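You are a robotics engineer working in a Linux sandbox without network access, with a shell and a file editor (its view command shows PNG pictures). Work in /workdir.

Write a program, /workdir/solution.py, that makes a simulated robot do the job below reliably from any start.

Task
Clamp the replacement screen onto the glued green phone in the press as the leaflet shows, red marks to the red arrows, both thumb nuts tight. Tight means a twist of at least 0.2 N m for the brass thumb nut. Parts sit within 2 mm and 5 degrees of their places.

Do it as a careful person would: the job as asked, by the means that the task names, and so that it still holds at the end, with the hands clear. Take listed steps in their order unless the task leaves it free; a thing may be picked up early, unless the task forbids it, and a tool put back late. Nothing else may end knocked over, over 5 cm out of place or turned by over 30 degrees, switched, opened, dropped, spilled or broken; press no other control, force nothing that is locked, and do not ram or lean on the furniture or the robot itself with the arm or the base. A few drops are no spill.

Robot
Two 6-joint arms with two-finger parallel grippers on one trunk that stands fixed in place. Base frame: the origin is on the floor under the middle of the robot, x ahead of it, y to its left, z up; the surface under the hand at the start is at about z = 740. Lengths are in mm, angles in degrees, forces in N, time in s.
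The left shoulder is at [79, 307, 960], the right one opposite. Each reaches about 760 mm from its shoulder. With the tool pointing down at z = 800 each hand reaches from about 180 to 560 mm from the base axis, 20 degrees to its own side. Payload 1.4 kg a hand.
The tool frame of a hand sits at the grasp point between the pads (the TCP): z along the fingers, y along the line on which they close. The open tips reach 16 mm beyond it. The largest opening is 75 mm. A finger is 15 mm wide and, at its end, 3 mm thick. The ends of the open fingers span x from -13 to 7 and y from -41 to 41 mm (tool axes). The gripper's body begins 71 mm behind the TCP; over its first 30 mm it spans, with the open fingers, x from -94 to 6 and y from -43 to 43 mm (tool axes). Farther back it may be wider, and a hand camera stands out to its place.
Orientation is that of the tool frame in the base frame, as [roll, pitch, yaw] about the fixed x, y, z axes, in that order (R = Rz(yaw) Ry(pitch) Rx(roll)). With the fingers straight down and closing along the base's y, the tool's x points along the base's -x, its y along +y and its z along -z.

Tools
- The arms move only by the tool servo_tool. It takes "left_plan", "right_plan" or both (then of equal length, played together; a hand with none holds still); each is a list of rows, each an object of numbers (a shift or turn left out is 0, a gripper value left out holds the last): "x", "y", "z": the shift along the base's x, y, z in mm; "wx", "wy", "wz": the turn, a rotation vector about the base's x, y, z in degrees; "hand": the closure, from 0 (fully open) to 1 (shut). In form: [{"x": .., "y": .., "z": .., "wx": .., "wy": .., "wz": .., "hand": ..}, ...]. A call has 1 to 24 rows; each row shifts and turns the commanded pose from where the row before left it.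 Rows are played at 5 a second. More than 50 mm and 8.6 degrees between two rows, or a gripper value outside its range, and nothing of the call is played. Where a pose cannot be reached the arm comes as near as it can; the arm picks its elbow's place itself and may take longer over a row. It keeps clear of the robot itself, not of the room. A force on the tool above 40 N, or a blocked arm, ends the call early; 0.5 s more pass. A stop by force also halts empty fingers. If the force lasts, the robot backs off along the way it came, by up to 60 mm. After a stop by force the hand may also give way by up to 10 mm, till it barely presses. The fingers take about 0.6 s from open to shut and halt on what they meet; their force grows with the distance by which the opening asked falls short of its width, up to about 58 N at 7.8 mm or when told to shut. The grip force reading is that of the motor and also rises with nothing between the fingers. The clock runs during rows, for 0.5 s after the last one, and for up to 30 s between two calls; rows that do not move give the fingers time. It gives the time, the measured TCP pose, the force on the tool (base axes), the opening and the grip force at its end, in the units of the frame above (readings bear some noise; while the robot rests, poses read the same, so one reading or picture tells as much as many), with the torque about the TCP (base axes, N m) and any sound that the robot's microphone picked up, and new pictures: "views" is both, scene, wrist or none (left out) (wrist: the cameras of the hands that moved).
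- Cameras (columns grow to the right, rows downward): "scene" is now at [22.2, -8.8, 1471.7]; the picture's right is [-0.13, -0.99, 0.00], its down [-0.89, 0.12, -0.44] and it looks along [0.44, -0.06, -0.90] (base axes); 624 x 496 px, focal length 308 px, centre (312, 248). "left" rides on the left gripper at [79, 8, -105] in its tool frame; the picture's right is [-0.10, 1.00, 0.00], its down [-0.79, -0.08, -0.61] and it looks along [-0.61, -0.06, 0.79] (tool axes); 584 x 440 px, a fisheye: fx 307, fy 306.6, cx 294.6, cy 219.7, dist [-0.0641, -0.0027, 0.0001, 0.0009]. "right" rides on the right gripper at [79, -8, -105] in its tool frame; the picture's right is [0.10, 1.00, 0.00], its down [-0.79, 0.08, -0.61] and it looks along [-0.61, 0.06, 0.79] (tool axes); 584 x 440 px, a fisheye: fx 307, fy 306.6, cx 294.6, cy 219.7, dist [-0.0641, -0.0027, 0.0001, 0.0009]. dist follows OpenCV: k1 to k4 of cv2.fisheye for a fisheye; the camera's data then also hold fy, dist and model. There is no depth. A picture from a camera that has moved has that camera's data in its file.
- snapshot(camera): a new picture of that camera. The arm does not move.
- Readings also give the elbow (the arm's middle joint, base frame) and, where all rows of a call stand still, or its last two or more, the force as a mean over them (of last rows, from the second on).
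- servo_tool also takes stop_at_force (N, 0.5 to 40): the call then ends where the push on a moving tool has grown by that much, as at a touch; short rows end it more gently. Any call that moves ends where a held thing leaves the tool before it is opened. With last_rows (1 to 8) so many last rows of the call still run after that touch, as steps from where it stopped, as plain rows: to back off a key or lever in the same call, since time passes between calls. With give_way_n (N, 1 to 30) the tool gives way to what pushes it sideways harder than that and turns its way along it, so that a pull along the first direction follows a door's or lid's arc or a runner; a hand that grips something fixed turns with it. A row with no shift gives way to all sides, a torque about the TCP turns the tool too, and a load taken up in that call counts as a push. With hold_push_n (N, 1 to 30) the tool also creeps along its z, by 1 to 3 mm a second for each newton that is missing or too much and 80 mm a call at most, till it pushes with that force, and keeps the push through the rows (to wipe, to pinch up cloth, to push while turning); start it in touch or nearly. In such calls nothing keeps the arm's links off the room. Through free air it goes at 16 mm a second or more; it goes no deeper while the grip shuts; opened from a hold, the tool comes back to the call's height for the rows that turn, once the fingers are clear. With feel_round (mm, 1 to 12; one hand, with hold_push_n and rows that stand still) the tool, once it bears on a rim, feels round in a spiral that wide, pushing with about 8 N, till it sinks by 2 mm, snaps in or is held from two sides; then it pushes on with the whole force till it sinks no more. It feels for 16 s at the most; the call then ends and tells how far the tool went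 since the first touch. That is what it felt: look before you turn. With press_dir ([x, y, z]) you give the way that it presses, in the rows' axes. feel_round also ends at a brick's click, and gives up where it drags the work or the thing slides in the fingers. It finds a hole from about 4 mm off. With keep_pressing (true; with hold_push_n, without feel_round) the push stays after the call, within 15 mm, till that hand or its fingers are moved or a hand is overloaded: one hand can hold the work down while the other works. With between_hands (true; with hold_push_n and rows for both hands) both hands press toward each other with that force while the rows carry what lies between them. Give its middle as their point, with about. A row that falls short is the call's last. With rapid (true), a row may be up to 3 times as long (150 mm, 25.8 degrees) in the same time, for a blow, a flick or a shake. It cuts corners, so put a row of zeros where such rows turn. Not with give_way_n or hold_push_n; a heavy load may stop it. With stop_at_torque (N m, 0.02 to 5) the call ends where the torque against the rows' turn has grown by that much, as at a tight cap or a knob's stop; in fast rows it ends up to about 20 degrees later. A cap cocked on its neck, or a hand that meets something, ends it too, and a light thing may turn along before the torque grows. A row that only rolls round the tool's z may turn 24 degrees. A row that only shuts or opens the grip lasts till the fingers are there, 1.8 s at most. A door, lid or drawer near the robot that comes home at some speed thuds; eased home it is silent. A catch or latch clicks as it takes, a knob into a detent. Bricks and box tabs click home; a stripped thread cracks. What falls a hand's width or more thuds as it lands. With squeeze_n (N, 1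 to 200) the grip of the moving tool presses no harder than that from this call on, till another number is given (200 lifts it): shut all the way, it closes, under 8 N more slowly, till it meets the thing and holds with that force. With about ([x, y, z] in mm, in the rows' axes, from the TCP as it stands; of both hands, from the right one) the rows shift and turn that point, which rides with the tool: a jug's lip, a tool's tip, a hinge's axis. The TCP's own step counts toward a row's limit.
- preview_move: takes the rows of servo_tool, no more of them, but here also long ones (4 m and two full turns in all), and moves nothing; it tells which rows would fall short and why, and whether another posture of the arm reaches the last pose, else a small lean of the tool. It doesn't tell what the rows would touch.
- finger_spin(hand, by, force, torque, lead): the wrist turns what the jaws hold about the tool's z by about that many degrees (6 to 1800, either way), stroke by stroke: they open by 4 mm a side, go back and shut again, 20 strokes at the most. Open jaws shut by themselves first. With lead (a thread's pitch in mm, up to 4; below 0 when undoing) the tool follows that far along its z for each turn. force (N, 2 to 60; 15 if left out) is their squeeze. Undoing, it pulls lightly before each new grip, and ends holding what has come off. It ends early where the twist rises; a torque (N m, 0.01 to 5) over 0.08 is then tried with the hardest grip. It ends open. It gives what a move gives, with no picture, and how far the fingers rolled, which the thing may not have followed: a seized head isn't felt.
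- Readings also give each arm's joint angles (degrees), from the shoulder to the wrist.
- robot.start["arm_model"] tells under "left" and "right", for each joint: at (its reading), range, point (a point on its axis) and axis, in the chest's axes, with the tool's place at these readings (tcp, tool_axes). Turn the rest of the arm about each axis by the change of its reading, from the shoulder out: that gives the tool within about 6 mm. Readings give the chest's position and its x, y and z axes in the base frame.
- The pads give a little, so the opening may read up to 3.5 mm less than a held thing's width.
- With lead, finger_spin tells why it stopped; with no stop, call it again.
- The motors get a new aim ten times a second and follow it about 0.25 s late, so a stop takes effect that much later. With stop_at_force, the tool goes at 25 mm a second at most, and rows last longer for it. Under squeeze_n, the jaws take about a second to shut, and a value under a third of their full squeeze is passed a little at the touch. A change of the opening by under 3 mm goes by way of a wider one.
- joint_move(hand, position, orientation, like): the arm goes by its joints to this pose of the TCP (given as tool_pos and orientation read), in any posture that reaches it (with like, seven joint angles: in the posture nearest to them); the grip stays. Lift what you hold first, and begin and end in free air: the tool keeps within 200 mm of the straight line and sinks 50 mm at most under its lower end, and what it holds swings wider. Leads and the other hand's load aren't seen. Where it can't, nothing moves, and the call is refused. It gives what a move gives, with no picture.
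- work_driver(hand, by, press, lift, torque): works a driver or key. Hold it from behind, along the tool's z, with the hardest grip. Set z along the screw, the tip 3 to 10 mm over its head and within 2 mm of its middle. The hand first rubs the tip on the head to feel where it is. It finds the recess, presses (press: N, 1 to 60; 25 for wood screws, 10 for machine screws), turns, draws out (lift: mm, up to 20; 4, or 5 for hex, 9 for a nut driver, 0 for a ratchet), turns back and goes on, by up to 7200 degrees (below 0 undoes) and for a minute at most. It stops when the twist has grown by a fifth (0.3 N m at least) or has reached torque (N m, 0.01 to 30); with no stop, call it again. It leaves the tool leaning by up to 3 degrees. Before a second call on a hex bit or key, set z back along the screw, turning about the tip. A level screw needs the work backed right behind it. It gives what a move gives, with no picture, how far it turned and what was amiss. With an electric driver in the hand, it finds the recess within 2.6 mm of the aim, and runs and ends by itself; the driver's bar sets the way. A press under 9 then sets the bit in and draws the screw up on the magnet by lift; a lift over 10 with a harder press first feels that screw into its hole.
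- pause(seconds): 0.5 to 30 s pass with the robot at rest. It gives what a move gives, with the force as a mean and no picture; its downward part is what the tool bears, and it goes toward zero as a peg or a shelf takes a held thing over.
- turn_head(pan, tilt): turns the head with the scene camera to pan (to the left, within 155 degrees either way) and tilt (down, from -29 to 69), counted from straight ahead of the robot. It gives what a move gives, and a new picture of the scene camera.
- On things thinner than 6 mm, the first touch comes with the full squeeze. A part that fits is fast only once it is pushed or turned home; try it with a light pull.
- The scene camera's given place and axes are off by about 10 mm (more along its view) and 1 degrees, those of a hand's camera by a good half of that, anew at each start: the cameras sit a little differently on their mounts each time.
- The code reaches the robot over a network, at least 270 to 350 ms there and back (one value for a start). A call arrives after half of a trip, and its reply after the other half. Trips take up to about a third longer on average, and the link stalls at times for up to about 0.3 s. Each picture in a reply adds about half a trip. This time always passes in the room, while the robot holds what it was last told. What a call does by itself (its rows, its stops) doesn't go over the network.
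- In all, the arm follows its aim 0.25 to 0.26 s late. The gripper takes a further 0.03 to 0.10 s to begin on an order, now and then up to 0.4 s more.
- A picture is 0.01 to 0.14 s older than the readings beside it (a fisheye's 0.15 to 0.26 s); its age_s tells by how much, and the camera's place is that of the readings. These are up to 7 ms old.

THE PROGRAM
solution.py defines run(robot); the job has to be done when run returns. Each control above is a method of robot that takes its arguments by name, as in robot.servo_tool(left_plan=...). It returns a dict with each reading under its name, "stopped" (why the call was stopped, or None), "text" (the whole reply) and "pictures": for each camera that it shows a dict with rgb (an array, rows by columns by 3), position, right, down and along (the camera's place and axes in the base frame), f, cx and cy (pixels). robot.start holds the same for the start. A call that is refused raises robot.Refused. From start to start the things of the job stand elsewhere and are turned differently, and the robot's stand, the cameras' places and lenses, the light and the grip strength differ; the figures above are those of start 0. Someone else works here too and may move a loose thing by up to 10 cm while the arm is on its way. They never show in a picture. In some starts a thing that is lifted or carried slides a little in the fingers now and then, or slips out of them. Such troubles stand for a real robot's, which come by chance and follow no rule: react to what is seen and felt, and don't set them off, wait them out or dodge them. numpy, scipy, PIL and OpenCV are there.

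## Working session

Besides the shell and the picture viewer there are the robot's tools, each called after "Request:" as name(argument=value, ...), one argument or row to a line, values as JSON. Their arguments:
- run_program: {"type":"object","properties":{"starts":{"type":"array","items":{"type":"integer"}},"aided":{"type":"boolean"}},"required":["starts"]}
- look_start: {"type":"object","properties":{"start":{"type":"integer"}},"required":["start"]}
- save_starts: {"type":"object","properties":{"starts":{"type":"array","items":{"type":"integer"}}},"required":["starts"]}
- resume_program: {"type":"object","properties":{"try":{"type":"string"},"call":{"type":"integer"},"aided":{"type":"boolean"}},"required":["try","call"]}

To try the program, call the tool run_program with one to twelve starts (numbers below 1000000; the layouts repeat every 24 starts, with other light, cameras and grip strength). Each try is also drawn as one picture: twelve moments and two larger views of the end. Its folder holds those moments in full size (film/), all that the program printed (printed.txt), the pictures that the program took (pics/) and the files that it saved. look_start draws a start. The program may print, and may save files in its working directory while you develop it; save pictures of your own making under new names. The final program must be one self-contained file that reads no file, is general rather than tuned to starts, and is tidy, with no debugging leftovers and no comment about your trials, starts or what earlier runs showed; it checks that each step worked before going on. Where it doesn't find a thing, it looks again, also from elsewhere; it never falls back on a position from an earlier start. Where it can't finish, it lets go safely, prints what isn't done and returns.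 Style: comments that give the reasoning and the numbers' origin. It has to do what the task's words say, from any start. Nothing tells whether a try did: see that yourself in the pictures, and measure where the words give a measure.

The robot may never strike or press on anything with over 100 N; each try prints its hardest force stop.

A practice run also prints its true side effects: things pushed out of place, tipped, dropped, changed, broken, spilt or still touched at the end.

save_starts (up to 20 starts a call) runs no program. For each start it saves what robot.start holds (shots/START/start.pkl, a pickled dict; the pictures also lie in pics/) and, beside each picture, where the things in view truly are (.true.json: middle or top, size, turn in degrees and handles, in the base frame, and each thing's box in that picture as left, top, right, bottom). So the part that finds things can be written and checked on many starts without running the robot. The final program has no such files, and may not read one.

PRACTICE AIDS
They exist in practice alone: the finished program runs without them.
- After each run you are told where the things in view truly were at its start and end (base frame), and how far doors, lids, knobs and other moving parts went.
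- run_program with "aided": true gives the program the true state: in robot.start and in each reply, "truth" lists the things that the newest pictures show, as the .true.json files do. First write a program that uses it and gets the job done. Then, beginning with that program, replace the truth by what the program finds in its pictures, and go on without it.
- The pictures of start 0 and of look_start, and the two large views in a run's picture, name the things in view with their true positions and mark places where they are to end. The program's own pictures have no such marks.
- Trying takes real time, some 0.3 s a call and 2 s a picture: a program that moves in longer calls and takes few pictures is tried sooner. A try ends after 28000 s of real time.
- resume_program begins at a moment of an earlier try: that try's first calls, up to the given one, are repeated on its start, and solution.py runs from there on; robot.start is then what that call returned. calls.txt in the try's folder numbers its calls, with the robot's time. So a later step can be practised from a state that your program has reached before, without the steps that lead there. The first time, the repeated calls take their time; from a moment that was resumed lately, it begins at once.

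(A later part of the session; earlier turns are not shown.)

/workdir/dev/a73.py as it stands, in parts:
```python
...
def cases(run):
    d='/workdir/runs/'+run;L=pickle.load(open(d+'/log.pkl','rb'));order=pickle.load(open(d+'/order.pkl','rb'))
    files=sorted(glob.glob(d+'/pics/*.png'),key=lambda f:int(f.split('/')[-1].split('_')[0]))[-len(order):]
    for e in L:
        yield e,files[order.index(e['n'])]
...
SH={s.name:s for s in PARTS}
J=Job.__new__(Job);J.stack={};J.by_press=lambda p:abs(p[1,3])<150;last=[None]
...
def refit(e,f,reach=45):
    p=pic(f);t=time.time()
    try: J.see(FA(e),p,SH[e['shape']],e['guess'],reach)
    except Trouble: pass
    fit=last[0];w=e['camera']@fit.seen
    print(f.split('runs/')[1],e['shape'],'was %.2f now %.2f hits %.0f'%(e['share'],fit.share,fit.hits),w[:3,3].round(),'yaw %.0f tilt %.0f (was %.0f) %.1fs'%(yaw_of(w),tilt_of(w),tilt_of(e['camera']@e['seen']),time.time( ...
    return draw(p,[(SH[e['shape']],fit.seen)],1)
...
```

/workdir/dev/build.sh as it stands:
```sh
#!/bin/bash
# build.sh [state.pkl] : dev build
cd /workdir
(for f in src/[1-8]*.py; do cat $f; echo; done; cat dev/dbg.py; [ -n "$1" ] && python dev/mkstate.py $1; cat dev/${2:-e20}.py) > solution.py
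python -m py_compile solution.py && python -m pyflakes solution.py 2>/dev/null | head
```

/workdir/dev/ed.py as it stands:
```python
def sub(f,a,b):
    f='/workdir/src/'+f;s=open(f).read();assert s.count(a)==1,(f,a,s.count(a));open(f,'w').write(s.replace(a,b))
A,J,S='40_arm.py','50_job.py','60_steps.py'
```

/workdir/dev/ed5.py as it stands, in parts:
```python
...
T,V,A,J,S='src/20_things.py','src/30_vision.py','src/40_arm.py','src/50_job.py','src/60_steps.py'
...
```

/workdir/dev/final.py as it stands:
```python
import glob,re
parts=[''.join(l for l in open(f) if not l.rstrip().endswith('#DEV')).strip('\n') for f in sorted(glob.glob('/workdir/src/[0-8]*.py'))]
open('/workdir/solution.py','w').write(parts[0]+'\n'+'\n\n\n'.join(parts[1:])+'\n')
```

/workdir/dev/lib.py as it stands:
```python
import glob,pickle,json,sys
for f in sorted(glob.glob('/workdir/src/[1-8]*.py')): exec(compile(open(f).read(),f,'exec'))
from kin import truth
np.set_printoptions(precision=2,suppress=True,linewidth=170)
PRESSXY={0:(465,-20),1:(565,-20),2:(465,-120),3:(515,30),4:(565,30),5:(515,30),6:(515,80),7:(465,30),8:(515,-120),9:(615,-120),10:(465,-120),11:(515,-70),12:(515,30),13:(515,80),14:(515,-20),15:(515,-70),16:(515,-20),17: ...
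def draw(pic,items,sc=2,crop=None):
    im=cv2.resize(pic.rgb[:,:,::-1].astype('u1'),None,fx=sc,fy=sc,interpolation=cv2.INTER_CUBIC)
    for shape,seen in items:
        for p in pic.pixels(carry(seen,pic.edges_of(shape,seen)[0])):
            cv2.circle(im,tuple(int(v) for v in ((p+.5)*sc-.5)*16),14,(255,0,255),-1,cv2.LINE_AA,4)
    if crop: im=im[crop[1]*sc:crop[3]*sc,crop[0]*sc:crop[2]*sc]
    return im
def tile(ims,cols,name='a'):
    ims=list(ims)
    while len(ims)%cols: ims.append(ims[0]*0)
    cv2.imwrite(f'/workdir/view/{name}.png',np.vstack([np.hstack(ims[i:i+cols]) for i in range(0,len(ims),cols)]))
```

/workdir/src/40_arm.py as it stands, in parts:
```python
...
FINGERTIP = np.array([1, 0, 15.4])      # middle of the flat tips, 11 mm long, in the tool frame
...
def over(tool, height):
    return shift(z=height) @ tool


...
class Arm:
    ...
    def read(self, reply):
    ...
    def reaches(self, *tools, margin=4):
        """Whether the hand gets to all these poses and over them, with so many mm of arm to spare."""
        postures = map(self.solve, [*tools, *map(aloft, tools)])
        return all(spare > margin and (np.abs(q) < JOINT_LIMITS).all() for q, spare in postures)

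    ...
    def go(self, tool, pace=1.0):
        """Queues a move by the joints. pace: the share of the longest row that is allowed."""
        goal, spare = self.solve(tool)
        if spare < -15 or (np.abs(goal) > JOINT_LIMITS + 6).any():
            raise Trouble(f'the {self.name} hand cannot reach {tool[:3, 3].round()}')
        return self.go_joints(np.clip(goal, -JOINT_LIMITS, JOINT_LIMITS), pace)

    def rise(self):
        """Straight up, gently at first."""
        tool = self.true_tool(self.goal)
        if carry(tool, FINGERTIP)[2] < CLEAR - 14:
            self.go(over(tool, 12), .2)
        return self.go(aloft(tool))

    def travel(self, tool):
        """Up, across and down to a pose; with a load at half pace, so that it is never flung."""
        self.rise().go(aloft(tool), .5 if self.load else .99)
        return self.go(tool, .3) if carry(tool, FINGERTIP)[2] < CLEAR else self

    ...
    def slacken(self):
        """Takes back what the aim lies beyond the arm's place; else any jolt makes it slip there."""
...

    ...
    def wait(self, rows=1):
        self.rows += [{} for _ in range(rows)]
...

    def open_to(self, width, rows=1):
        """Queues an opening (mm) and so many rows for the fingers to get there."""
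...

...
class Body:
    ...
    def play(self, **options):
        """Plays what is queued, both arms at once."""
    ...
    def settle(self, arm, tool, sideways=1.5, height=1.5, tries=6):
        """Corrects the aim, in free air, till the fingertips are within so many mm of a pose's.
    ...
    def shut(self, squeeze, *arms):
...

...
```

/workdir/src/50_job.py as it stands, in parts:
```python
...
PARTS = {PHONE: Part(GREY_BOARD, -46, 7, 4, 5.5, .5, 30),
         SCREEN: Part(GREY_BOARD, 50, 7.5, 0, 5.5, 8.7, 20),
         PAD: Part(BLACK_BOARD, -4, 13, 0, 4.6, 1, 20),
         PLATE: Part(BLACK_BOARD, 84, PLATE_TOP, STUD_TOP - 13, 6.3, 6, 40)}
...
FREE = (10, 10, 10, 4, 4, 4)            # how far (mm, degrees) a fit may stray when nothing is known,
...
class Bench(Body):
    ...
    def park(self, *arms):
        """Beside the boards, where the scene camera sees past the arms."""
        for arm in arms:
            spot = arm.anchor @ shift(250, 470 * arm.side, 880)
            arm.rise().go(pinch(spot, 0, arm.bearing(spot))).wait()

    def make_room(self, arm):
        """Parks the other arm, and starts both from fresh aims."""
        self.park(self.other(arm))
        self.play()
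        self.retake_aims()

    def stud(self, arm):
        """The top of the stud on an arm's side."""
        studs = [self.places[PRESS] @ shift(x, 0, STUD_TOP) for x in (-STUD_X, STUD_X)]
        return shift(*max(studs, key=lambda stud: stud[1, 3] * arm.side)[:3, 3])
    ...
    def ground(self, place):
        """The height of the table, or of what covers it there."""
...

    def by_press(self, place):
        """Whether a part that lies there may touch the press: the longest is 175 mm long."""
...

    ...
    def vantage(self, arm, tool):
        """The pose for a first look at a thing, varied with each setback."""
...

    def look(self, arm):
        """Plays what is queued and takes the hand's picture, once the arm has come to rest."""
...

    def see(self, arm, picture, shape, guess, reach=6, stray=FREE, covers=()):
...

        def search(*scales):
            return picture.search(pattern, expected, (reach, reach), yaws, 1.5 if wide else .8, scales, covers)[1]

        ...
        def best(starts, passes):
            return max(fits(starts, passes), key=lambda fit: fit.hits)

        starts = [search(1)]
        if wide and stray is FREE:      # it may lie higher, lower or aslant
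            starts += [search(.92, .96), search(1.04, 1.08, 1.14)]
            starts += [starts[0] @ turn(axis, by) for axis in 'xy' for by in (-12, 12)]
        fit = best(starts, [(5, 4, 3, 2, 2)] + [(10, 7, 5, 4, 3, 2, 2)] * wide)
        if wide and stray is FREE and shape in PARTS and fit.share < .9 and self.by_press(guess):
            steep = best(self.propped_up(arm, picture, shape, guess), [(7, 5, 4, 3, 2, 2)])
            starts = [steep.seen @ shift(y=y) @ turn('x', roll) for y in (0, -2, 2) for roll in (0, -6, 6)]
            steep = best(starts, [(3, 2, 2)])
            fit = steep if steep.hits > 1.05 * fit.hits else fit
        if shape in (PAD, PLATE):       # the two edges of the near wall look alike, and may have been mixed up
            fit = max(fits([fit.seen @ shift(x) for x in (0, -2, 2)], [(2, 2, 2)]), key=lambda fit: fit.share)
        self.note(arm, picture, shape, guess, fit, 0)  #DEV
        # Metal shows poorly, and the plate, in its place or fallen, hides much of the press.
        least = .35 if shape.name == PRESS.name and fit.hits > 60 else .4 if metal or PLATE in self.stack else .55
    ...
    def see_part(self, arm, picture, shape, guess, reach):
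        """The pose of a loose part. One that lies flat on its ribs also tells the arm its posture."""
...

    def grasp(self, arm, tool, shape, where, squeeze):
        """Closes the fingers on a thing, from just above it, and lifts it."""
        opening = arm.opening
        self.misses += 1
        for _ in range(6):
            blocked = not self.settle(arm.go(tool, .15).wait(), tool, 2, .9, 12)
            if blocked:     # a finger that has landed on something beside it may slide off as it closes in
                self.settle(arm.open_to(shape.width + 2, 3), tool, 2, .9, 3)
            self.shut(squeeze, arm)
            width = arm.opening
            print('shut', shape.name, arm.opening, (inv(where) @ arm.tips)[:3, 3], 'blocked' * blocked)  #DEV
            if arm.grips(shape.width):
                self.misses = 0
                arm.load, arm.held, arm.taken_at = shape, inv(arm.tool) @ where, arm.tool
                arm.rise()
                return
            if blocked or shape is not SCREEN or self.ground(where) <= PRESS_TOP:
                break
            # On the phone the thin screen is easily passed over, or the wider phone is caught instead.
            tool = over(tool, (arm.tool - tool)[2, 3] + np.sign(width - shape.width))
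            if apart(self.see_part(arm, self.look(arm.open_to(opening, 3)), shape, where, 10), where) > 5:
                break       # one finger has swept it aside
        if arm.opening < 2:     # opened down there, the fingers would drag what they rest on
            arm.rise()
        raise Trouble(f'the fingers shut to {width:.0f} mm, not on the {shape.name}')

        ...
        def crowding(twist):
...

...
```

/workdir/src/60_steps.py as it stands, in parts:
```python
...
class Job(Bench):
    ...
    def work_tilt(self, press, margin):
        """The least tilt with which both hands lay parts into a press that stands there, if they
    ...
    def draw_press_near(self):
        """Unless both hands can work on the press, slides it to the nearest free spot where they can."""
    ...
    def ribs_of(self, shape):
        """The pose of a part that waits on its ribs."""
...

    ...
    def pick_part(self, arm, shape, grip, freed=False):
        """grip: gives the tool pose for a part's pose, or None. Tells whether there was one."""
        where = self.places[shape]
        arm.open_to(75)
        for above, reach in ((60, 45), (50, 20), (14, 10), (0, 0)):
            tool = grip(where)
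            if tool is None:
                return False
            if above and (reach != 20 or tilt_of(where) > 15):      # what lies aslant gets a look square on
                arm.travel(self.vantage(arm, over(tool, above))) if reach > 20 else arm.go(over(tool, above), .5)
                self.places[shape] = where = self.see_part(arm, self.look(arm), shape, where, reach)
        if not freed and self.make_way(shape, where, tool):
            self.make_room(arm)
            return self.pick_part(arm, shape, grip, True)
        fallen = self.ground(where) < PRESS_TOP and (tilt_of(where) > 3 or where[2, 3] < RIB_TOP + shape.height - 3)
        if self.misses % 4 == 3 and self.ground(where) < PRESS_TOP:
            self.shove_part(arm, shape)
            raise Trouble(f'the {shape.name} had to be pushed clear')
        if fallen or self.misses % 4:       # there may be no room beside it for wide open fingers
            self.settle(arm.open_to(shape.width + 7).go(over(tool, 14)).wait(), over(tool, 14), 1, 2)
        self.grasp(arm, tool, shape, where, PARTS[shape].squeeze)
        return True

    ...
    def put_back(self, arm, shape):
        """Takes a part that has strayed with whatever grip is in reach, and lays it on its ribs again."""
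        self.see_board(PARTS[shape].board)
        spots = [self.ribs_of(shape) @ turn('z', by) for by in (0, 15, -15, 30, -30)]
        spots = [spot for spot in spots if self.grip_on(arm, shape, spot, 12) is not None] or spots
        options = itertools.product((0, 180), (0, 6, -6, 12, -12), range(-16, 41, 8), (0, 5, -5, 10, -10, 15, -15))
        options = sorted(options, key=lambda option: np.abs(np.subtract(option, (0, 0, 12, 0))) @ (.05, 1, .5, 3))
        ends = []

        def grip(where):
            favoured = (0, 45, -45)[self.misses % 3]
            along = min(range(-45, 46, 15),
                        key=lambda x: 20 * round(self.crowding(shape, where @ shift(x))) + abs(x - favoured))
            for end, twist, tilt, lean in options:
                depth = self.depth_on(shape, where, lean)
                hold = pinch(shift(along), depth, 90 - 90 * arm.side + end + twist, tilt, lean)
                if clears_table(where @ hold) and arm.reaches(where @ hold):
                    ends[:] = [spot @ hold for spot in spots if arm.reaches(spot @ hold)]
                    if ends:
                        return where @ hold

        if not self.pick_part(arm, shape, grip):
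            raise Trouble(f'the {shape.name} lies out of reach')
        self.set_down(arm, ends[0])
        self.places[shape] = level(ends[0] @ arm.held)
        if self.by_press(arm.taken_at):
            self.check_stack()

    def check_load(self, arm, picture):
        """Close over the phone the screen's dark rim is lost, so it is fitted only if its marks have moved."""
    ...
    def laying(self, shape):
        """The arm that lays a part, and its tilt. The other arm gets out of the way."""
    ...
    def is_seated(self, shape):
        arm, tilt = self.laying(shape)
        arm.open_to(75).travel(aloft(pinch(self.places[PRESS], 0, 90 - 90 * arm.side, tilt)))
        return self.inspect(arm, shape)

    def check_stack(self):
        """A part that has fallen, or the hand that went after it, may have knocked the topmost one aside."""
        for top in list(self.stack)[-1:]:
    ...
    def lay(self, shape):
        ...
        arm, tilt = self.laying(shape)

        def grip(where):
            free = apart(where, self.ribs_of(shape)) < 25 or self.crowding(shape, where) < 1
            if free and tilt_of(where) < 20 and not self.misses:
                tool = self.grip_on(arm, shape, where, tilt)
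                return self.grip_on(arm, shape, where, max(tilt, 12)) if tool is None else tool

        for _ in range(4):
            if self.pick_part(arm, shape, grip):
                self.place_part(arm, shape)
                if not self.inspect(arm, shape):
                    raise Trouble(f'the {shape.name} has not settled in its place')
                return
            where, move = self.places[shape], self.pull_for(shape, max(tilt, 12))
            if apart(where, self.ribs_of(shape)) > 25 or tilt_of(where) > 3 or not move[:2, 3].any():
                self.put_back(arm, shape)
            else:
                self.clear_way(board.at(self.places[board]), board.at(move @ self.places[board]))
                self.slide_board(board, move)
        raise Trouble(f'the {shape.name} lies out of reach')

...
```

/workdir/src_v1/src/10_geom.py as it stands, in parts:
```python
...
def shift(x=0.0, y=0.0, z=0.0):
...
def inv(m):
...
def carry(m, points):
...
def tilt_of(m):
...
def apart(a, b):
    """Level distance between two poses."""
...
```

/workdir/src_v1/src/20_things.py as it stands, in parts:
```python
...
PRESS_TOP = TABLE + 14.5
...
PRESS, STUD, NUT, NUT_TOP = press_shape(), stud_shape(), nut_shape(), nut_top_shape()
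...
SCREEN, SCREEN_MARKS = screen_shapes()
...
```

```bash
cd /workdir && python - <<'E'
exec(open('dev/ed.py').read())
sub(J,'''    def grasp(self, arm, tool, shape, where, squeeze):
        """Closes the fingers on a thing, from just above it, and lifts it."""
        opening = arm.opening
        self.misses += 1
        for _ in range(6):
            blocked = not self.settle(arm.go(tool, .15).wait(), tool, 2, .9, 12)
            if blocked:     # a finger that has landed on something beside it may slide off as it closes in
                self.settle(arm.open_to(shape.width + 2, 3), tool, 2, .9, 3)
            self.shut(squeeze, arm)
            width = arm.opening
''','''    def come_down(self, arm, tool):
        """Lowers the open hand to a pose and eases its aim there. Tells whether it has got that far."""
        for attempt in range(4):
            if attempt:
                arm.go(over(tool, 10))
            if not self.settle(arm.go(tool, .15).wait(), tool, 2, .9, 12):
                return False
            arm.slacken().wait()
            self.play()
            print('eased', (arm.tool - tool)[:3, 3])  #DEV
            if -2 < (arm.tool - tool)[2, 3] < 1.4:      # a stretched arm may jump by 4 mm as it is eased
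                break
        return True

    def grasp(self, arm, tool, shape, where, squeeze):
        """Closes the fingers on a thing, from just above it, and lifts it."""
        opening = arm.opening
        self.misses += 1
        for _ in range(5):
            blocked = not self.come_down(arm, tool)
            if blocked:     # a finger that has landed on something beside it may slide off as it closes in
                self.settle(arm.open_to(shape.width + 2, 3), tool, 2, .9, 3)
                arm.slacken()
            # Just far enough for the full squeeze: should one finger miss, the other can't sweep the thing away.
            arm.open_to(shape.width - 8, 3)
            self.play(squeeze_n=squeeze)
            width = arm.opening
''')
sub(J,'''                arm.rise()
                return
            if blocked or shape is not SCREEN or self.ground(where) <= PRESS_TOP:
                break
            # On the phone the thin screen is easily passed over, or the wider phone is caught instead.
            tool = over(tool, (arm.tool - tool)[2, 3] + np.sign(width - shape.width))
            if apart(self.see_part(arm, self.look(arm.open_to(opening, 3)), shape, where, 10), where) > 5:
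                break       # one finger has swept it aside
        if arm.opening < 2:     # opened down there, the fingers would drag what they rest on
            arm.rise()
''','''                arm.open_to(0).rise()
                return
            if blocked or shape is not SCREEN:
                break
            # The thin screen is easily passed over, or the wider phone under it is caught instead.
            hold = inv(where) @ over(tool, np.sign(width - shape.width))
            where = self.see_part(arm, self.look(arm.open_to(opening, 3).go(over(tool, 14), .3)), shape, where, 10)
            tool = where @ hold
        if arm.opening < shape.width:       # opened down there, the fingers would drag what they rest on
            arm.rise()
''')
sub(J,'''        def search(*scales):
            return''','''        def search(*scales, yaws=yaws):
            return''')
sub(J,'''        if wide and stray is FREE and shape in PARTS and fit.share < .9 and self.by_press(guess):
''','''        lost = wide and stray is FREE and shape in PARTS
        if lost and fit.share < .85:        # a lamp's mirror image, or another thing's edge, may have misled the search
            fit = best([fit.seen] + [search(1, yaws=[yaw]) for yaw in yaws], [(5, 4, 3, 2, 2)])
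        if lost and fit.share < .9 and self.by_press(guess):
''')
sub(S,'''            if above and (reach != 20 or tilt_of(where) > 15):      # what lies aslant gets a look square on
                arm.travel(self.vantage(arm, over(tool, above))) if reach > 20 else arm.go(over(tool, above), .5)
                self.places[shape] = where = self.see_part(arm, self.look(arm), shape, where, reach)
''','''            if reach > 20:      # from over its middle all of it is in view
                middle = shift(*(where[:3, 3] - carry(tool, FINGERTIP))[:2], above) @ tool
                arm.travel(self.vantage(arm, middle if arm.reaches(middle, margin=0) else over(tool, above)))
            elif reach == 10 or reach and tilt_of(where) > 15:      # what lies aslant gets one more look, square on
                arm.go(over(tool, above), .5)
            else:
                continue
            self.places[shape] = where = self.see_part(arm, self.look(arm), shape, where, reach)
''')
sub(S,'''        if fallen or self.misses % 4:       # there may be no room beside it for wide open fingers
''','''        # Off its ribs, there may be no room beside it for wide open fingers.
        if fallen or self.misses % 4 and apart(where, self.ribs_of(shape)) > 25:
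''')
sub(S,'''        arm, tilt = self.laying(shape)

        def grip(where):
            free = apart(where, self.ribs_of(shape)) < 25 or self.crowding(shape, where) < 1
            if free and tilt_of(where) < 20 and not self.misses:
''','''
        def grip(where):
            free = apart(where, self.ribs_of(shape)) < 25 or self.crowding(shape, where) < 1
            if free and tilt_of(where) < 20 and not self.misses and self.work_tilt(self.places[PRESS], -4):
''')
sub(S,'''        for _ in range(4):
            if self.pick_part(arm, shape, grip):
''','''        for _ in range(4):
            arm, tilt = self.laying(shape)
            if self.pick_part(arm, shape, grip):
''')
sub(S,'''                self.put_back(arm, shape)
            else:
                self.clear_way''','''                self.put_back(arm, shape)
            else:
                self.clear_way''')
sub(S,'''        if self.by_press(arm.taken_at):
            self.check_stack()
''','''        if self.by_press(arm.taken_at):
            self.draw_press_near()
            self.check_stack()
''')
E
cat > dev/a77.py <<'E'
import sys;sys.path.insert(0,'/workdir/dev')
from a73 import *
import re
J.by_press=lambda p:False
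ims=[]
for d in sorted(glob.glob('/workdir/runs/0[56]*')):
    try: T=open(d+'/log.txt').read().split('\n');C=list(cases(d.split('/')[-1]))
    except Exception: continue
    first={int(m[1]) for a,b in zip(T,T[1:]) if a.startswith('== pick_part') and (m:=re.match(r'  see#(\d+)',b))}
    for e,f in C:
        if e['n'] in first and e['share']<.85 and e['shape'] in SH: ims.append(refit(e,f)[:330])
tile(ims[:12],3,'t')
E
python dev/a77.py
```

```text
051_start64/pics/388_right.png pad was 0.68 now 0.67 hits 73 [ 519. -287.  758.] yaw -98 tilt 12 (was 11) 0.5s
052_start58/pics/364_left.png screen was 0.78 now 0.80 hits 129 [540. 159. 755.] yaw -87 tilt 0 (was 11) 0.9s
054_start74/pics/080_left.png screen was 0.84 now 0.84 hits 138 [554. 176. 754.] yaw -80 tilt 1 (was 1) 0.9s
054_start75/pics/091_left.png screen was 0.79 now 0.78 hits 130 [575. 307. 754.] yaw -70 tilt 0 (was 1) 0.9s
054_start81/pics/105_left.png screen was 0.78 now 0.78 hits 125 [603. 209. 754.] yaw -69 tilt 0 (was 1) 1.0s
054_start81/pics/119_left.png screen was 0.81 now 0.81 hits 131 [601. 206. 755.] yaw -69 tilt 0 (was 0) 0.9s
054_start81/pics/124_left.png screen was 0.81 now 0.81 hits 130 [603. 211. 755.] yaw -69 tilt 0 (was 0) 0.9s
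054_start81/pics/138_left.png screen was 0.80 now 0.80 hits 129 [605. 209. 755.] yaw -69 tilt 0 (was 1) 1.0s
054_start81/pics/155_left.png screen was 0.80 now 0.80 hits 129 [605. 209. 755.] yaw -69 tilt 0 (was 0) 0.9s
054_start81/pics/184_left.png screen was 0.84 now 0.83 hits 135 [576. 213. 756.] yaw -68 tilt 1 (was 1) 0.9s
056_start83/pics/094_left.png screen was 0.82 now 0.81 hits 133 [480. 260. 753.] yaw -92 tilt 1 (was 1) 0.9s
056_start84/pics/209_right.png plate was 0.84 now 0.83 hits 103 [388. -34. 759.] yaw -90 tilt 23 (was 22) 0.9s
056_start84/pics/246_right.png plate was 0.85 now 0.85 hits 132 [394. -43. 759.] yaw -91 tilt 23 (was 23) 1.1s
056_start85/pics/133_left.png screen was 0.70 now 0.71 hits 114 [565. 360. 757.] yaw -80 tilt 1 (was 0) 1.0s
056_start88/pics/107_left.png screen was 0.85 now 0.84 hits 140 [549. 283. 755.] yaw -101 tilt 1 (was 0) 1.1s
056_start92/pics/084_left.png screen was 0.78 now 0.79 hits 133 [515. 384. 755.] yaw -71 tilt 1 (was 1) 1.1s
057_start105/pics/132_left.png screen was 0.83 now 0.83 hits 136 [577. 222. 753.] yaw -69 tilt 0 (was 1) 1.1s
057_start95/pics/088_left.png screen was 0.83 now 0.83 hits 139 [568. 342. 754.] yaw -77 tilt 1 (was 1) 1.1s
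057_start99/pics/140_left.png screen was 0.85 now 0.85 hits 141 [567. 291. 753.] yaw -72 tilt 1 (was 1) 1.1s
058_start107/pics/099_left.png screen was 0.81 now 0.80 hits 134 [457. 239. 753.] yaw -92 tilt 1 (was 0) 1.1s
058_start113/pics/094_left.png screen was 0.75 now 0.75 hits 123 [543. 177. 749.] yaw -72 tilt 1 (was 1) 1.1s
058_start115/pics/073_left.png screen was 0.84 now 0.84 hits 139 [473. 305. 754.] yaw -69 tilt 0 (was 0) 1.1s
058_start116/pics/079_left.png screen was 0.77 now 0.77 hits 129 [508. 373. 754.] yaw -70 tilt 0 (was 1) 1.1s
063_start129/pics/128_left.png screen was 0.81 now 0.80 hits 131 [612. 216. 753.] yaw -69 tilt 1 (was 1) 1.1s
063_start136/pics/096_left.png screen was 0.84 now 0.84 hits 136 [552. 307. 755.] yaw -100 tilt 0 (was 0) 1.1s
065_start142/pics/458_right.png pad was 0.59 now 0.58 hits 49 [447. -70. 750.] yaw -58 tilt 7 (was 6) 0.7s
065_start142/pics/475_right.png pad was 0.74 now 0.73 hits 76 [ 457. -126.  734.] yaw -70 tilt 13 (was 12) 0.6s
065_start142/pics/491_right.png pad was 0.49 now 0.48 hits 39 [ 444. -144.  776.] yaw -69 tilt 12 (was 12) 0.6s
067_start114/pics/156_left.png screen was 0.85 now 0.85 hits 136 [550. 306. 754.] yaw -58 tilt 0 (was 0) 0.9s
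067_start114/pics/337_right.png pad was 0.84 now 0.84 hits 87 [383. -45. 760.] yaw -87 tilt 25 (was 25) 0.5s
067_start118/pics/531_right.png plate was 0.79 now 0.79 hits 116 [408.   7. 755.] yaw -87 tilt 15 (was 15) 0.9s
067_start12/pics/147_left.png screen was 0.41 now 0.41 hits 65 [477.  71. 742.] yaw 177 tilt 5 (was 4) 0.9s
067_start12/pics/519_right.png plate was 0.84 now 0.84 hits 104 [428. -37. 759.] yaw -92 tilt 24 (was 24) 0.9s
067_start136/pics/245_left.png screen was 0.81 now 0.81 hits 132 [543. 306. 754.] yaw -100 tilt 0 (was 1) 0.9s
067_start136/pics/515_right.png plate was 0.72 now 0.88 hits 105 [514. -86. 745.] yaw -151 tilt 1 (was 8) 0.9s
067_start2/pics/316_left.png screen was 0.60 now 0.79 hits 127 [565. 177. 754.] yaw -80 tilt 0 (was 11) 0.9s
067_start2/pics/344_left.png screen was 0.39 now 0.36 hits 58 [567. 152. 755.] yaw -79 tilt 5 (was 4) 0.9s
067_start2/pics/356_left.png screen was 0.24 now 0.44 hits 68 [581. 165. 773.] yaw -79 tilt 5 (was 10) 0.9s
067_start2/pics/391_left.png screen was 0.45 now 0.49 hits 80 [567. 136. 731.] yaw -78 tilt 12 (was 11) 0.9s
067_start2/pics/403_left.png screen was 0.36 now 0.44 hits 71 [568. 153. 743.] yaw -78 tilt 8 (was 1) 0.9s
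067_start20/pics/107_left.png screen was 0.84 now 0.84 hits 139 [495. 403. 755.] yaw -71 tilt 0 (was 0) 1.0s
067_start20/pics/161_left.png screen was 0.83 now 0.83 hits 136 [482. 405. 756.] yaw -71 tilt 1 (was 1) 0.9s
067_start7/pics/149_left.png screen was 0.75 now 0.80 hits 131 [464. 298. 754.] yaw -83 tilt 1 (was 6) 0.9s
067_start7/pics/366_right.png pad was 0.81 now 0.79 hits 72 [381. -19. 756.] yaw -87 tilt 17 (was 42) 0.5s
067_start73/pics/163_left.png screen was 0.84 now 0.84 hits 137 [575. 339. 754.] yaw -70 tilt 1 (was 1) 0.9s
067_start73/pics/350_right.png pad was 0.76 now 0.76 hits 82 [528. -71. 751.] yaw -91 tilt 8 (was 6) 0.6s
067_start73/pics/720_right.png plate was 0.82 now 0.82 hits 123 [401.   2. 757.] yaw -88 tilt 18 (was 18) 1.1s
067_start75/pics/118_left.png screen was 0.76 now 0.76 hits 127 [573. 312. 753.] yaw -71 tilt 0 (was 0) 1.1s
067_start89/pics/180_left.png screen was 0.84 now 0.84 hits 134 [570. 178. 751.] yaw -73 tilt 1 (was 2) 1.0s
067_start89/pics/205_left.png screen was 0.82 now 0.81 hits 128 [477.  -2. 748.] yaw -92 tilt 4 (was 4) 0.9s
067_start89/pics/250_left.png screen was 0.74 now 0.74 hits 119 [551. 182. 750.] yaw -74 tilt 1 (was 1) 0.9s
067_start89/pics/302_right.png pad was 0.72 now 0.82 hits 75 [ 358. -132.  764.] yaw -77 tilt 28 (was 13) 0.5s
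067_start89/pics/557_right.png plate was 0.80 now 0.81 hits 99 [336. -99. 758.] yaw -89 tilt 20 (was 20) 0.9s
```

```bash
cd /workdir && python - <<'E'
exec(open('dev/ed.py').read())
sub(S,'''            free = apart(where, self.ribs_of(shape)) < 25 or self.crowding(shape, where) < 1
            if free and tilt_of(where) < 20 and not self.misses and self.work_tilt(self.places[PRESS], -4):
''','''            free = self.crowding(shape, where) < 1 and self.work_tilt(self.places[PRESS], -4)
            if (free or apart(where, self.ribs_of(shape)) < 25) and tilt_of(where) < 20 and not self.misses:
''')
E
python dev/final.py; python dev/lint.py; awk 'length>120' solution.py; bash dev/build.sh "" e34
```

```text
unused arg nudge self
unused arg park self
unused arg propped_up self
unused arg let_go self
unused arg reach_out self
unused arg holding_nut_at self
unused globals ['run']
unknown attrs set()
```

Request:
run_program(
  starts=[118,136,2,75,20,73,58,89,113,22,81,15],
  aided=true,
)

```text
start 118: the program ran to its end; ended at 541 s after 242 calls; force stops 0; side effects: none; picture: runs/071_start118/film.png
truly, at the start (base frame, mm): glued green phone middle [508.0, 224.0, 757.0], turned -54.0 degrees; replacement screen middle [586.0, 280.0, 754.0], turned -54.0 degrees; yellow rubber pad middle [481.0, -397.0, 756.0], turned -76.0 degrees; blue pressure plate middle [566.0, -375.0, 757.0], turned -76.0 degrees; brass thumb nut middle [351.0, -155.0, 747.0], turned 156.0 degrees; brass thumb nut middle [380.0, -214.0, 747.0], turned 150.0 degrees; black press board middle [485.0, -396.0, 747.0], turned -76.0 degrees; grey screen board middle [546.0, 251.0, 746.0], turned -54.0 degrees
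truly, at the end (base frame, mm): glued green phone middle [465.0, -14.0, 758.0], turned -87.0 degrees; replacement screen middle [464.0, -15.0, 760.0], turned -87.0 degrees; yellow rubber pad middle [484.0, -104.0, 776.0], turned -96.0 degrees; blue pressure plate middle [566.0, -375.0, 757.0], turned -76.0 degrees; brass thumb nut middle [351.0, -155.0, 747.0], turned 156.0 degrees; brass thumb nut middle [380.0, -214.0, 747.0], turned 150.0 degrees; black press board middle [485.0, -396.0, 747.0], turned -76.0 degrees; grey screen board middle [545.0, 251.0, 746.0], turned -54.0 degrees
ok
['drop43', 'drop110', 'drop194', 'the pad is not where it was expected', 'the pad is not where it was expected', 'the pad is not where it was expected', 'the pad is not where it was expected'] ['Not done: the pad is not in the press; the plate is not in the press; the left stud has no nut; the right stud has no nut; the nuts are not tight.\n', 'END 540.8 calls 242\n']

start 136: the program ran to its end; ended at 856 s after 379 calls; force stops 0; side effects: none; picture: runs/071_start136/film.png
truly, at the start (base frame, mm): glued green phone middle [492.0, 300.0, 757.0], turned -102.0 degrees; replacement screen middle [586.0, 281.0, 754.0], turned -102.0 degrees; yellow rubber pad middle [480.0, -279.0, 756.0], turned -94.0 degrees; blue pressure plate middle [567.0, -285.0, 757.0], turned -94.0 degrees; brass thumb nut middle [610.0, -110.0, 747.0], turned 39.0 degrees; brass thumb nut middle [370.0, -231.0, 753.0], turned -138.0 degrees; black press board middle [484.0, -279.0, 747.0], turned -94.0 degrees; screen press base middle [515.0, -20.0, 765.0], turned -90.0 degrees; grey screen board middle [537.0, 291.0, 746.0], turned -102.0 degrees
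truly, at the end (base frame, mm): glued green phone middle [458.0, 5.0, 758.0], turned -89.0 degrees; replacement screen middle [458.0, 5.0, 760.0], turned -88.0 degrees; yellow rubber pad middle [472.0, -83.0, 779.0], turned -101.0 degrees; blue pressure plate middle [569.0, -285.0, 757.0], turned -94.0 degrees; brass thumb nut middle [610.0, -110.0, 747.0], turned 39.0 degrees; brass thumb nut middle [371.0, -231.0, 753.0], turned -138.0 degrees; black press board middle [485.0, -279.0, 747.0], turned -94.0 degrees; grey screen board middle [505.0, 295.0, 746.0], turned -102.0 degrees
ok
['drop40', 'drop110', 'drop249', 'the pad is not where it was expected', 'the fingers shut to 46 mm, not on the pad', 'the pad is not where it was expected', 'the pad is not where it was expected', 'the fingers shut to 45 mm, not on the pad', 'the pad is not where it was expected'] ['Not done: the pad is not in the press; the plate is not in the press; the left stud has no nut; the right stud has no nut; the nuts are not tight.\n', 'END 855.4 calls 379\n']

start 2: the program ran to its end; ended at 1482 s after 712 calls; force stops 0; side effects: none; picture: runs/071_start2/film.png
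truly, at the start (base frame, mm): glued green phone middle [450.0, 147.0, 757.0], turned -79.0 degrees; replacement screen middle [544.0, 165.0, 754.0], turned -79.0 degrees; yellow rubber pad middle [399.0, -442.0, 756.0], turned -101.0 degrees; blue pressure plate middle [485.0, -459.0, 757.0], turned -101.0 degrees; brass thumb nut middle [369.0, -33.0, 747.0], turned 141.0 degrees; brass thumb nut middle [585.0, -456.0, 747.0], turned -159.0 degrees; screen press base middle [465.0, -120.0, 765.0], turned -90.0 degrees; black press board middle [403.0, -443.0, 747.0], turned -101.0 degrees; grey screen board middle [495.0, 155.0, 746.0], turned -79.0 degrees
truly, at the end (base frame, mm): glued green phone middle [376.0, -51.0, 758.0], turned -78.0 degrees; replacement screen middle [376.0, -51.0, 760.0], turned -78.0 degrees; yellow rubber pad middle [375.0, -50.0, 764.0], turned -78.0 degrees; blue pressure plate middle [375.0, -52.0, 771.0], turned -78.0 degrees; brass thumb nut middle [307.0, -488.0, 753.0], turned 63.0 degrees; screen press base middle [376.0, -51.0, 765.0], turned -78.0 degrees; grey screen board middle [492.0, 161.0, 746.0], turned -82.0 degrees; press leaflet middle [769.0, -26.0, 873.0], turned -93.0 degrees; black press board middle [403.0, -443.0, 747.0], turned -101.0 degrees
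FAIL Done()
['drop62', 'drop193', 'drop333', 'drop385', 'row 20 (right', 'row 12 (right', 'the black board is not where it was expected', 'drop532', 'drop607'] []

start 75: the program ran to its end; ended at 1470 s after 721 calls; force stops 0; side effects: none; picture: runs/071_start75/film.png
truly, at the start (base frame, mm): glued green phone middle [517.0, 293.0, 757.0], turned -72.0 degrees; replacement screen middle [608.0, 323.0, 754.0], turned -72.0 degrees; yellow rubber pad middle [504.0, -297.0, 756.0], turned -78.0 degrees; blue pressure plate middle [590.0, -279.0, 757.0], turned -78.0 degrees; brass thumb nut middle [327.0, 9.0, 747.0], turned 137.0 degrees; brass thumb nut middle [655.0, -24.0, 747.0], turned -43.0 degrees; screen press base middle [515.0, 30.0, 765.0], turned -90.0 degrees; black press board middle [508.0, -296.0, 747.0], turned -78.0 degrees; grey screen board middle [561.0, 307.0, 746.0], turned -72.0 degrees
truly, at the end (base frame, mm): glued green phone middle [469.0, -7.0, 758.0], turned -89.0 degrees; replacement screen middle [469.0, -8.0, 760.0], turned -89.0 degrees; yellow rubber pad middle [469.0, -7.0, 764.0], turned -89.0 degrees; blue pressure plate middle [469.0, -8.0, 771.0], turned -89.0 degrees; brass thumb nut middle [327.0, 9.0, 747.0], turned 137.0 degrees; brass thumb nut middle [655.0, -24.0, 747.0], turned -43.0 degrees; screen press base middle [469.0, -7.0, 765.0], turned -89.0 degrees; black press board middle [493.0, -300.0, 747.0], turned -78.0 degrees; grey screen board middle [523.0, 306.0, 746.0], turned -71.0 degrees; press leaflet middle [813.0, 105.0, 873.0], turned -91.0 degrees
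FAIL Done()
['drop44', 'drop114', 'row 12 (right', 'drop222', 'drop303', 'the pad has been shifted', 'row 11 (right', 'the pad has been shifted', 'the black board is not where it was expected', 'drop655'] []

start 20: the program ran to its end; ended at 1506 s after 765 calls; force stops 0; side effects: none; picture: runs/071_start20/film.png
truly, at the start (base frame, mm): glued green phone middle [414.0, 343.0, 757.0], turned -71.0 degrees; replacement screen middle [505.0, 375.0, 754.0], turned -71.0 degrees; yellow rubber pad middle [501.0, -291.0, 756.0], turned -90.0 degrees; blue pressure plate middle [589.0, -292.0, 757.0], turned -90.0 degrees; brass thumb nut middle [388.0, -66.0, 747.0], turned -107.0 degrees; brass thumb nut middle [618.0, -117.0, 747.0], turned 145.0 degrees; screen press base middle [515.0, 30.0, 765.0], turned -90.0 degrees; grey screen board middle [457.0, 359.0, 746.0], turned -71.0 degrees; black press board middle [505.0, -291.0, 747.0], turned -90.0 degrees
truly, at the end (base frame, mm): glued green phone middle [448.0, 23.0, 758.0], turned -88.0 degrees; replacement screen middle [448.0, 23.0, 760.0], turned -88.0 degrees; yellow rubber pad middle [448.0, 23.0, 764.0], turned -88.0 degrees; blue pressure plate middle [447.0, 22.0, 771.0], turned -88.0 degrees; brass thumb nut middle [426.0, -357.0, 753.0], turned -152.0 degrees; brass thumb nut middle [618.0, -117.0, 747.0], turned 145.0 degrees; screen press base middle [448.0, 23.0, 765.0], turned -88.0 degrees; grey screen board middle [457.0, 359.0, 746.0], turned -71.0 degrees; black press board middle [505.0, -290.0, 747.0], turned -91.0 degrees; press leaflet middle [835.0, 90.0, 873.0], turned -82.0 degrees
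FAIL Done()
['drop43', 'drop164', 'drop254', 'drop311', 'drop433', 'the fingers shut to 64 mm, not on the plate', 'the pad has been shifted', 'drop645'] []

start 73: the program ran to its end; ended at 1030 s after 511 calls; force stops 0; side effects: none; picture: runs/071_start73/film.png
truly, at the start (base frame, mm): glued green phone middle [486.0, 288.0, 757.0], turned -70.0 degrees; replacement screen middle [576.0, 322.0, 754.0], turned -70.0 degrees; yellow rubber pad middle [572.0, -336.0, 756.0], turned -100.0 degrees; blue pressure plate middle [659.0, -350.0, 757.0], turned -100.0 degrees; brass thumb nut middle [399.0, -197.0, 747.0], turned -81.0 degrees; brass thumb nut middle [382.0, -411.0, 747.0], turned 89.0 degrees; screen press base middle [565.0, -20.0, 765.0], turned -90.0 degrees; grey screen board middle [529.0, 304.0, 746.0], turned -70.0 degrees; black press board middle [576.0, -336.0, 747.0], turned -100.0 degrees
truly, at the end (base frame, mm): glued green phone middle [466.0, -10.0, 758.0], turned -90.0 degrees; replacement screen middle [466.0, -10.0, 760.0], turned -90.0 degrees; yellow rubber pad middle [465.0, -10.0, 764.0], turned -90.0 degrees; blue pressure plate middle [466.0, -10.0, 771.0], turned -90.0 degrees; brass thumb nut middle [401.0, -383.0, 753.0], turned -118.0 degrees; brass thumb nut middle [409.0, -313.0, 753.0], turned 105.0 degrees; screen press base middle [465.0, -10.0, 765.0], turned -90.0 degrees; black press board middle [485.0, -327.0, 747.0], turned -99.0 degrees; grey screen board middle [529.0, 305.0, 746.0], turned -70.0 degrees; press leaflet middle [807.0, 41.0, 873.0], turned -95.0 degrees
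FAIL Done()
['drop44', 'row 2 (left h', 'row 21 (left ', 'row 12 (right', 'drop271', 'row 2 (right ', 'row 13 (right', 'row 12 (right'] []

start 58: the program ran to its end; ended at 926 s after 421 calls; force stops 0; side effects: none; picture: runs/071_start58/film.png
truly, at the start (base frame, mm): glued green phone middle [435.0, 142.0, 757.0], turned -86.0 degrees; replacement screen middle [531.0, 149.0, 754.0], turned -86.0 degrees; yellow rubber pad middle [429.0, -425.0, 756.0], turned -90.0 degrees; blue pressure plate middle [517.0, -425.0, 757.0], turned -90.0 degrees; brass thumb nut middle [266.0, -356.0, 747.0], turned 10.0 degrees; brass thumb nut middle [755.0, -369.0, 747.0], turned 40.0 degrees; black press board middle [433.0, -425.0, 747.0], turned -90.0 degrees; grey screen board middle [481.0, 145.0, 746.0], turned -86.0 degrees; screen press base middle [465.0, -120.0, 765.0], turned -90.0 degrees
truly, at the end (base frame, mm): glued green phone middle [411.0, -81.0, 758.0], turned -92.0 degrees; replacement screen middle [411.0, -81.0, 760.0], turned -91.0 degrees; yellow rubber pad middle [410.0, -82.0, 764.0], turned -91.0 degrees; blue pressure plate middle [411.0, -82.0, 771.0], turned -91.0 degrees; brass thumb nut middle [266.0, -356.0, 747.0], turned 10.0 degrees; brass thumb nut middle [755.0, -369.0, 747.0], turned 40.0 degrees; screen press base middle [411.0, -81.0, 765.0], turned -91.0 degrees; grey screen board middle [481.0, 145.0, 746.0], turned -86.0 degrees; press leaflet middle [745.0, 5.0, 873.0], turned -89.0 degrees; black press board middle [433.0, -425.0, 747.0], turned -90.0 degrees
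FAIL Done()
['drop46', 'drop106', 'drop197', 'drop222', 'row 12 (right', 'drop333', 'row 13 (right'] []

start 89: the program ran to its end; ended at 1081 s after 508 calls; force stops 0; side effects: none; picture: runs/071_start89/film.png
truly, at the start (base frame, mm): glued green phone middle [486.0, 142.0, 757.0], turned -72.0 degrees; replacement screen middle [577.0, 172.0, 754.0], turned -72.0 degrees; yellow rubber pad middle [449.0, -444.0, 756.0], turned -95.0 degrees; blue pressure plate middle [537.0, -452.0, 757.0], turned -95.0 degrees; brass thumb nut middle [613.0, -158.0, 747.0], turned 8.0 degrees; brass thumb nut middle [342.0, -368.0, 753.0], turned -157.0 degrees; screen press base middle [515.0, -120.0, 765.0], turned -90.0 degrees; black press board middle [453.0, -445.0, 747.0], turned -95.0 degrees; grey screen board middle [529.0, 157.0, 746.0], turned -72.0 degrees
truly, at the end (base frame, mm): glued green phone middle [432.0, -74.0, 758.0], turned -88.0 degrees; replacement screen middle [431.0, -74.0, 760.0], turned -88.0 degrees; yellow rubber pad middle [431.0, -74.0, 764.0], turned -89.0 degrees; blue pressure plate middle [432.0, -75.0, 771.0], turned -88.0 degrees; brass thumb nut middle [613.0, -158.0, 747.0], turned 8.0 degrees; brass thumb nut middle [342.0, -368.0, 753.0], turned -157.0 degrees; screen press base middle [432.0, -74.0, 765.0], turned -88.0 degrees; grey screen board middle [512.0, 160.0, 746.0], turned -72.0 degrees; press leaflet middle [812.0, -138.0, 873.0], turned -87.0 degrees; black press board middle [453.0, -445.0, 747.0], turned -95.0 degrees
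FAIL Done()
['drop49', 'drop121', 'drop227', 'drop273', 'drop364', 'drop414'] []

start 113: the program ran to its end; ended at 1353 s after 647 calls; force stops 0; side effects: none; picture: runs/071_start113/film.png
truly, at the start (base frame, mm): glued green phone middle [486.0, 142.0, 757.0], turned -72.0 degrees; replacement screen middle [577.0, 172.0, 754.0], turned -72.0 degrees; yellow rubber pad middle [449.0, -444.0, 756.0], turned -95.0 degrees; blue pressure plate middle [537.0, -452.0, 757.0], turned -95.0 degrees; brass thumb nut middle [613.0, -158.0, 747.0], turned 8.0 degrees; brass thumb nut middle [342.0, -368.0, 753.0], turned -157.0 degrees; black press board middle [453.0, -445.0, 747.0], turned -95.0 degrees; screen press base middle [515.0, -120.0, 765.0], turned -90.0 degrees; grey screen board middle [529.0, 157.0, 746.0], turned -72.0 degrees
truly, at the end (base frame, mm): glued green phone middle [433.0, -63.0, 758.0], turned -90.0 degrees; replacement screen middle [433.0, -62.0, 760.0], turned -90.0 degrees; yellow rubber pad middle [433.0, -63.0, 764.0], turned -90.0 degrees; blue pressure plate middle [433.0, -63.0, 771.0], turned -90.0 degrees; brass thumb nut middle [613.0, -158.0, 747.0], turned 8.0 degrees; brass thumb nut middle [342.0, -368.0, 753.0], turned -157.0 degrees; screen press base middle [433.0, -63.0, 765.0], turned -90.0 degrees; grey screen board middle [544.0, 162.0, 746.0], turned -67.0 degrees; press leaflet middle [812.0, -138.0, 873.0], turned -87.0 degrees; black press board middle [453.0, -445.0, 747.0], turned -95.0 degrees
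FAIL Done()
['drop51', 'drop167', 'drop299', 'drop353', 'drop439', 'drop514', 'the pad has been shifted'] []

start 22: the program ran to its end; ended at 1276 s after 585 calls; force stops 0; side effects: none; picture: runs/071_start22/film.png
truly, at the start (base frame, mm): glued green phone middle [508.0, 224.0, 757.0], turned -54.0 degrees; replacement screen middle [586.0, 280.0, 754.0], turned -54.0 degrees; yellow rubber pad middle [481.0, -397.0, 756.0], turned -76.0 degrees; blue pressure plate middle [566.0, -375.0, 757.0], turned -76.0 degrees; brass thumb nut middle [351.0, -155.0, 747.0], turned 156.0 degrees; brass thumb nut middle [380.0, -214.0, 747.0], turned 150.0 degrees; black press board middle [485.0, -396.0, 747.0], turned -76.0 degrees; grey screen board middle [546.0, 251.0, 746.0], turned -54.0 degrees; screen press base middle [515.0, -70.0, 765.0], turned -90.0 degrees
truly, at the end (base frame, mm): glued green phone middle [440.0, -2.0, 758.0], turned -84.0 degrees; replacement screen middle [440.0, -2.0, 760.0], turned -85.0 degrees; yellow rubber pad middle [440.0, -2.0, 764.0], turned -86.0 degrees; blue pressure plate middle [441.0, -2.0, 771.0], turned -84.0 degrees; brass thumb nut middle [351.0, -155.0, 747.0], turned 156.0 degrees; brass thumb nut middle [380.0, -214.0, 747.0], turned 150.0 degrees; screen press base middle [441.0, -3.0, 765.0], turned -84.0 degrees; grey screen board middle [546.0, 251.0, 746.0], turned -54.0 degrees; press leaflet middle [820.0, -149.0, 873.0], turned -80.0 degrees; black press board middle [485.0, -396.0, 747.0], turned -76.0 degrees
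FAIL Done()
['drop45', 'drop153', 'drop279', 'drop300', 'the fingers shut to 46 mm, not on the pad', 'drop410', 'drop475', 'row 15 (right'] []

start 81: the program ran to its end; ended at 994 s after 460 calls; force stops 0; side effects: sp plate on the floor; picture: runs/071_start81/film.png
truly, at the start (base frame, mm): glued green phone middle [501.0, 179.0, 757.0], turned -68.0 degrees; replacement screen middle [590.0, 214.0, 754.0], turned -68.0 degrees; yellow rubber pad middle [569.0, -376.0, 756.0], turned -97.0 degrees; blue pressure plate middle [657.0, -386.0, 757.0], turned -97.0 degrees; brass thumb nut middle [459.0, -157.0, 747.0], turned 43.0 degrees; brass thumb nut middle [529.0, -463.0, 753.0], turned -40.0 degrees; grey screen board middle [544.0, 196.0, 746.0], turned -68.0 degrees; black press board middle [573.0, -376.0, 747.0], turned -97.0 degrees; screen press base middle [615.0, -120.0, 765.0], turned -90.0 degrees
truly, at the end (base frame, mm): glued green phone middle [442.0, -46.0, 758.0], turned -89.0 degrees; replacement screen middle [443.0, -46.0, 760.0], turned -89.0 degrees; yellow rubber pad middle [463.0, -52.0, 765.0], turned -97.0 degrees; blue pressure plate middle [253.0, -23.0, 42.0], turned -137.0 degrees; brass thumb nut middle [412.0, -422.0, 753.0], turned 4.0 degrees; brass thumb nut middle [460.0, -454.0, 753.0], turned -40.0 degrees; black press board middle [505.0, -369.0, 747.0], turned -97.0 degrees; grey screen board middle [544.0, 196.0, 746.0], turned -68.0 degrees
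ok
['drop70', 'drop172', 'drop252', 'drop274', 'drop390', 'the plate is not where it was expected', 'the plate is not where it was expected', 'the plate is not where it was expected', 'the plate is not where it was expected'] ['Not done: the plate is not in the press; the left stud has no nut; the right stud has no nut; the nuts are not tight.\n', 'END 993.0 calls 460\n']

start 15: the program ran to its end; ended at 1829 s after 830 calls; force stops 0; side effects: none; picture: runs/071_start15/film.png
truly, at the start (base frame, mm): glued green phone middle [416.0, 218.0, 757.0], turned -106.0 degrees; replacement screen middle [509.0, 193.0, 754.0], turned -106.0 degrees; yellow rubber pad middle [548.0, -384.0, 756.0], turned -91.0 degrees; blue pressure plate middle [636.0, -385.0, 757.0], turned -91.0 degrees; brass thumb nut middle [358.0, -401.0, 747.0], turned 26.0 degrees; brass thumb nut middle [506.0, -236.0, 747.0], turned 19.0 degrees; grey screen board middle [461.0, 206.0, 746.0], turned -106.0 degrees; screen press base middle [515.0, -70.0, 765.0], turned -90.0 degrees; black press board middle [552.0, -384.0, 747.0], turned -91.0 degrees
truly, at the end (base frame, mm): glued green phone middle [476.0, -17.0, 758.0], turned -87.0 degrees; replacement screen middle [476.0, -17.0, 760.0], turned -87.0 degrees; yellow rubber pad middle [477.0, -18.0, 764.0], turned -86.0 degrees; blue pressure plate middle [477.0, -18.0, 771.0], turned -86.0 degrees; brass thumb nut middle [398.0, -444.0, 753.0], turned 25.0 degrees; brass thumb nut middle [506.0, -236.0, 747.0], turned 19.0 degrees; screen press base middle [477.0, -17.0, 765.0], turned -87.0 degrees; grey screen board middle [461.0, 206.0, 746.0], turned -106.0 degrees; black press board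 middle [476.0, -379.0, 747.0], turned -91.0 degrees; press leaflet middle [855.0, -129.0, 873.0], turned -88.0 degrees
FAIL Done()
['drop47', 'drop114', 'the fingers shut to 47 mm, not on the screen', 'row 2 (left h', 'drop296', 'drop344', 'drop459', 'the pad has been shifted', 'drop625', 'the pad has been shifted', 'a move ended early (out of reach)'] []
```

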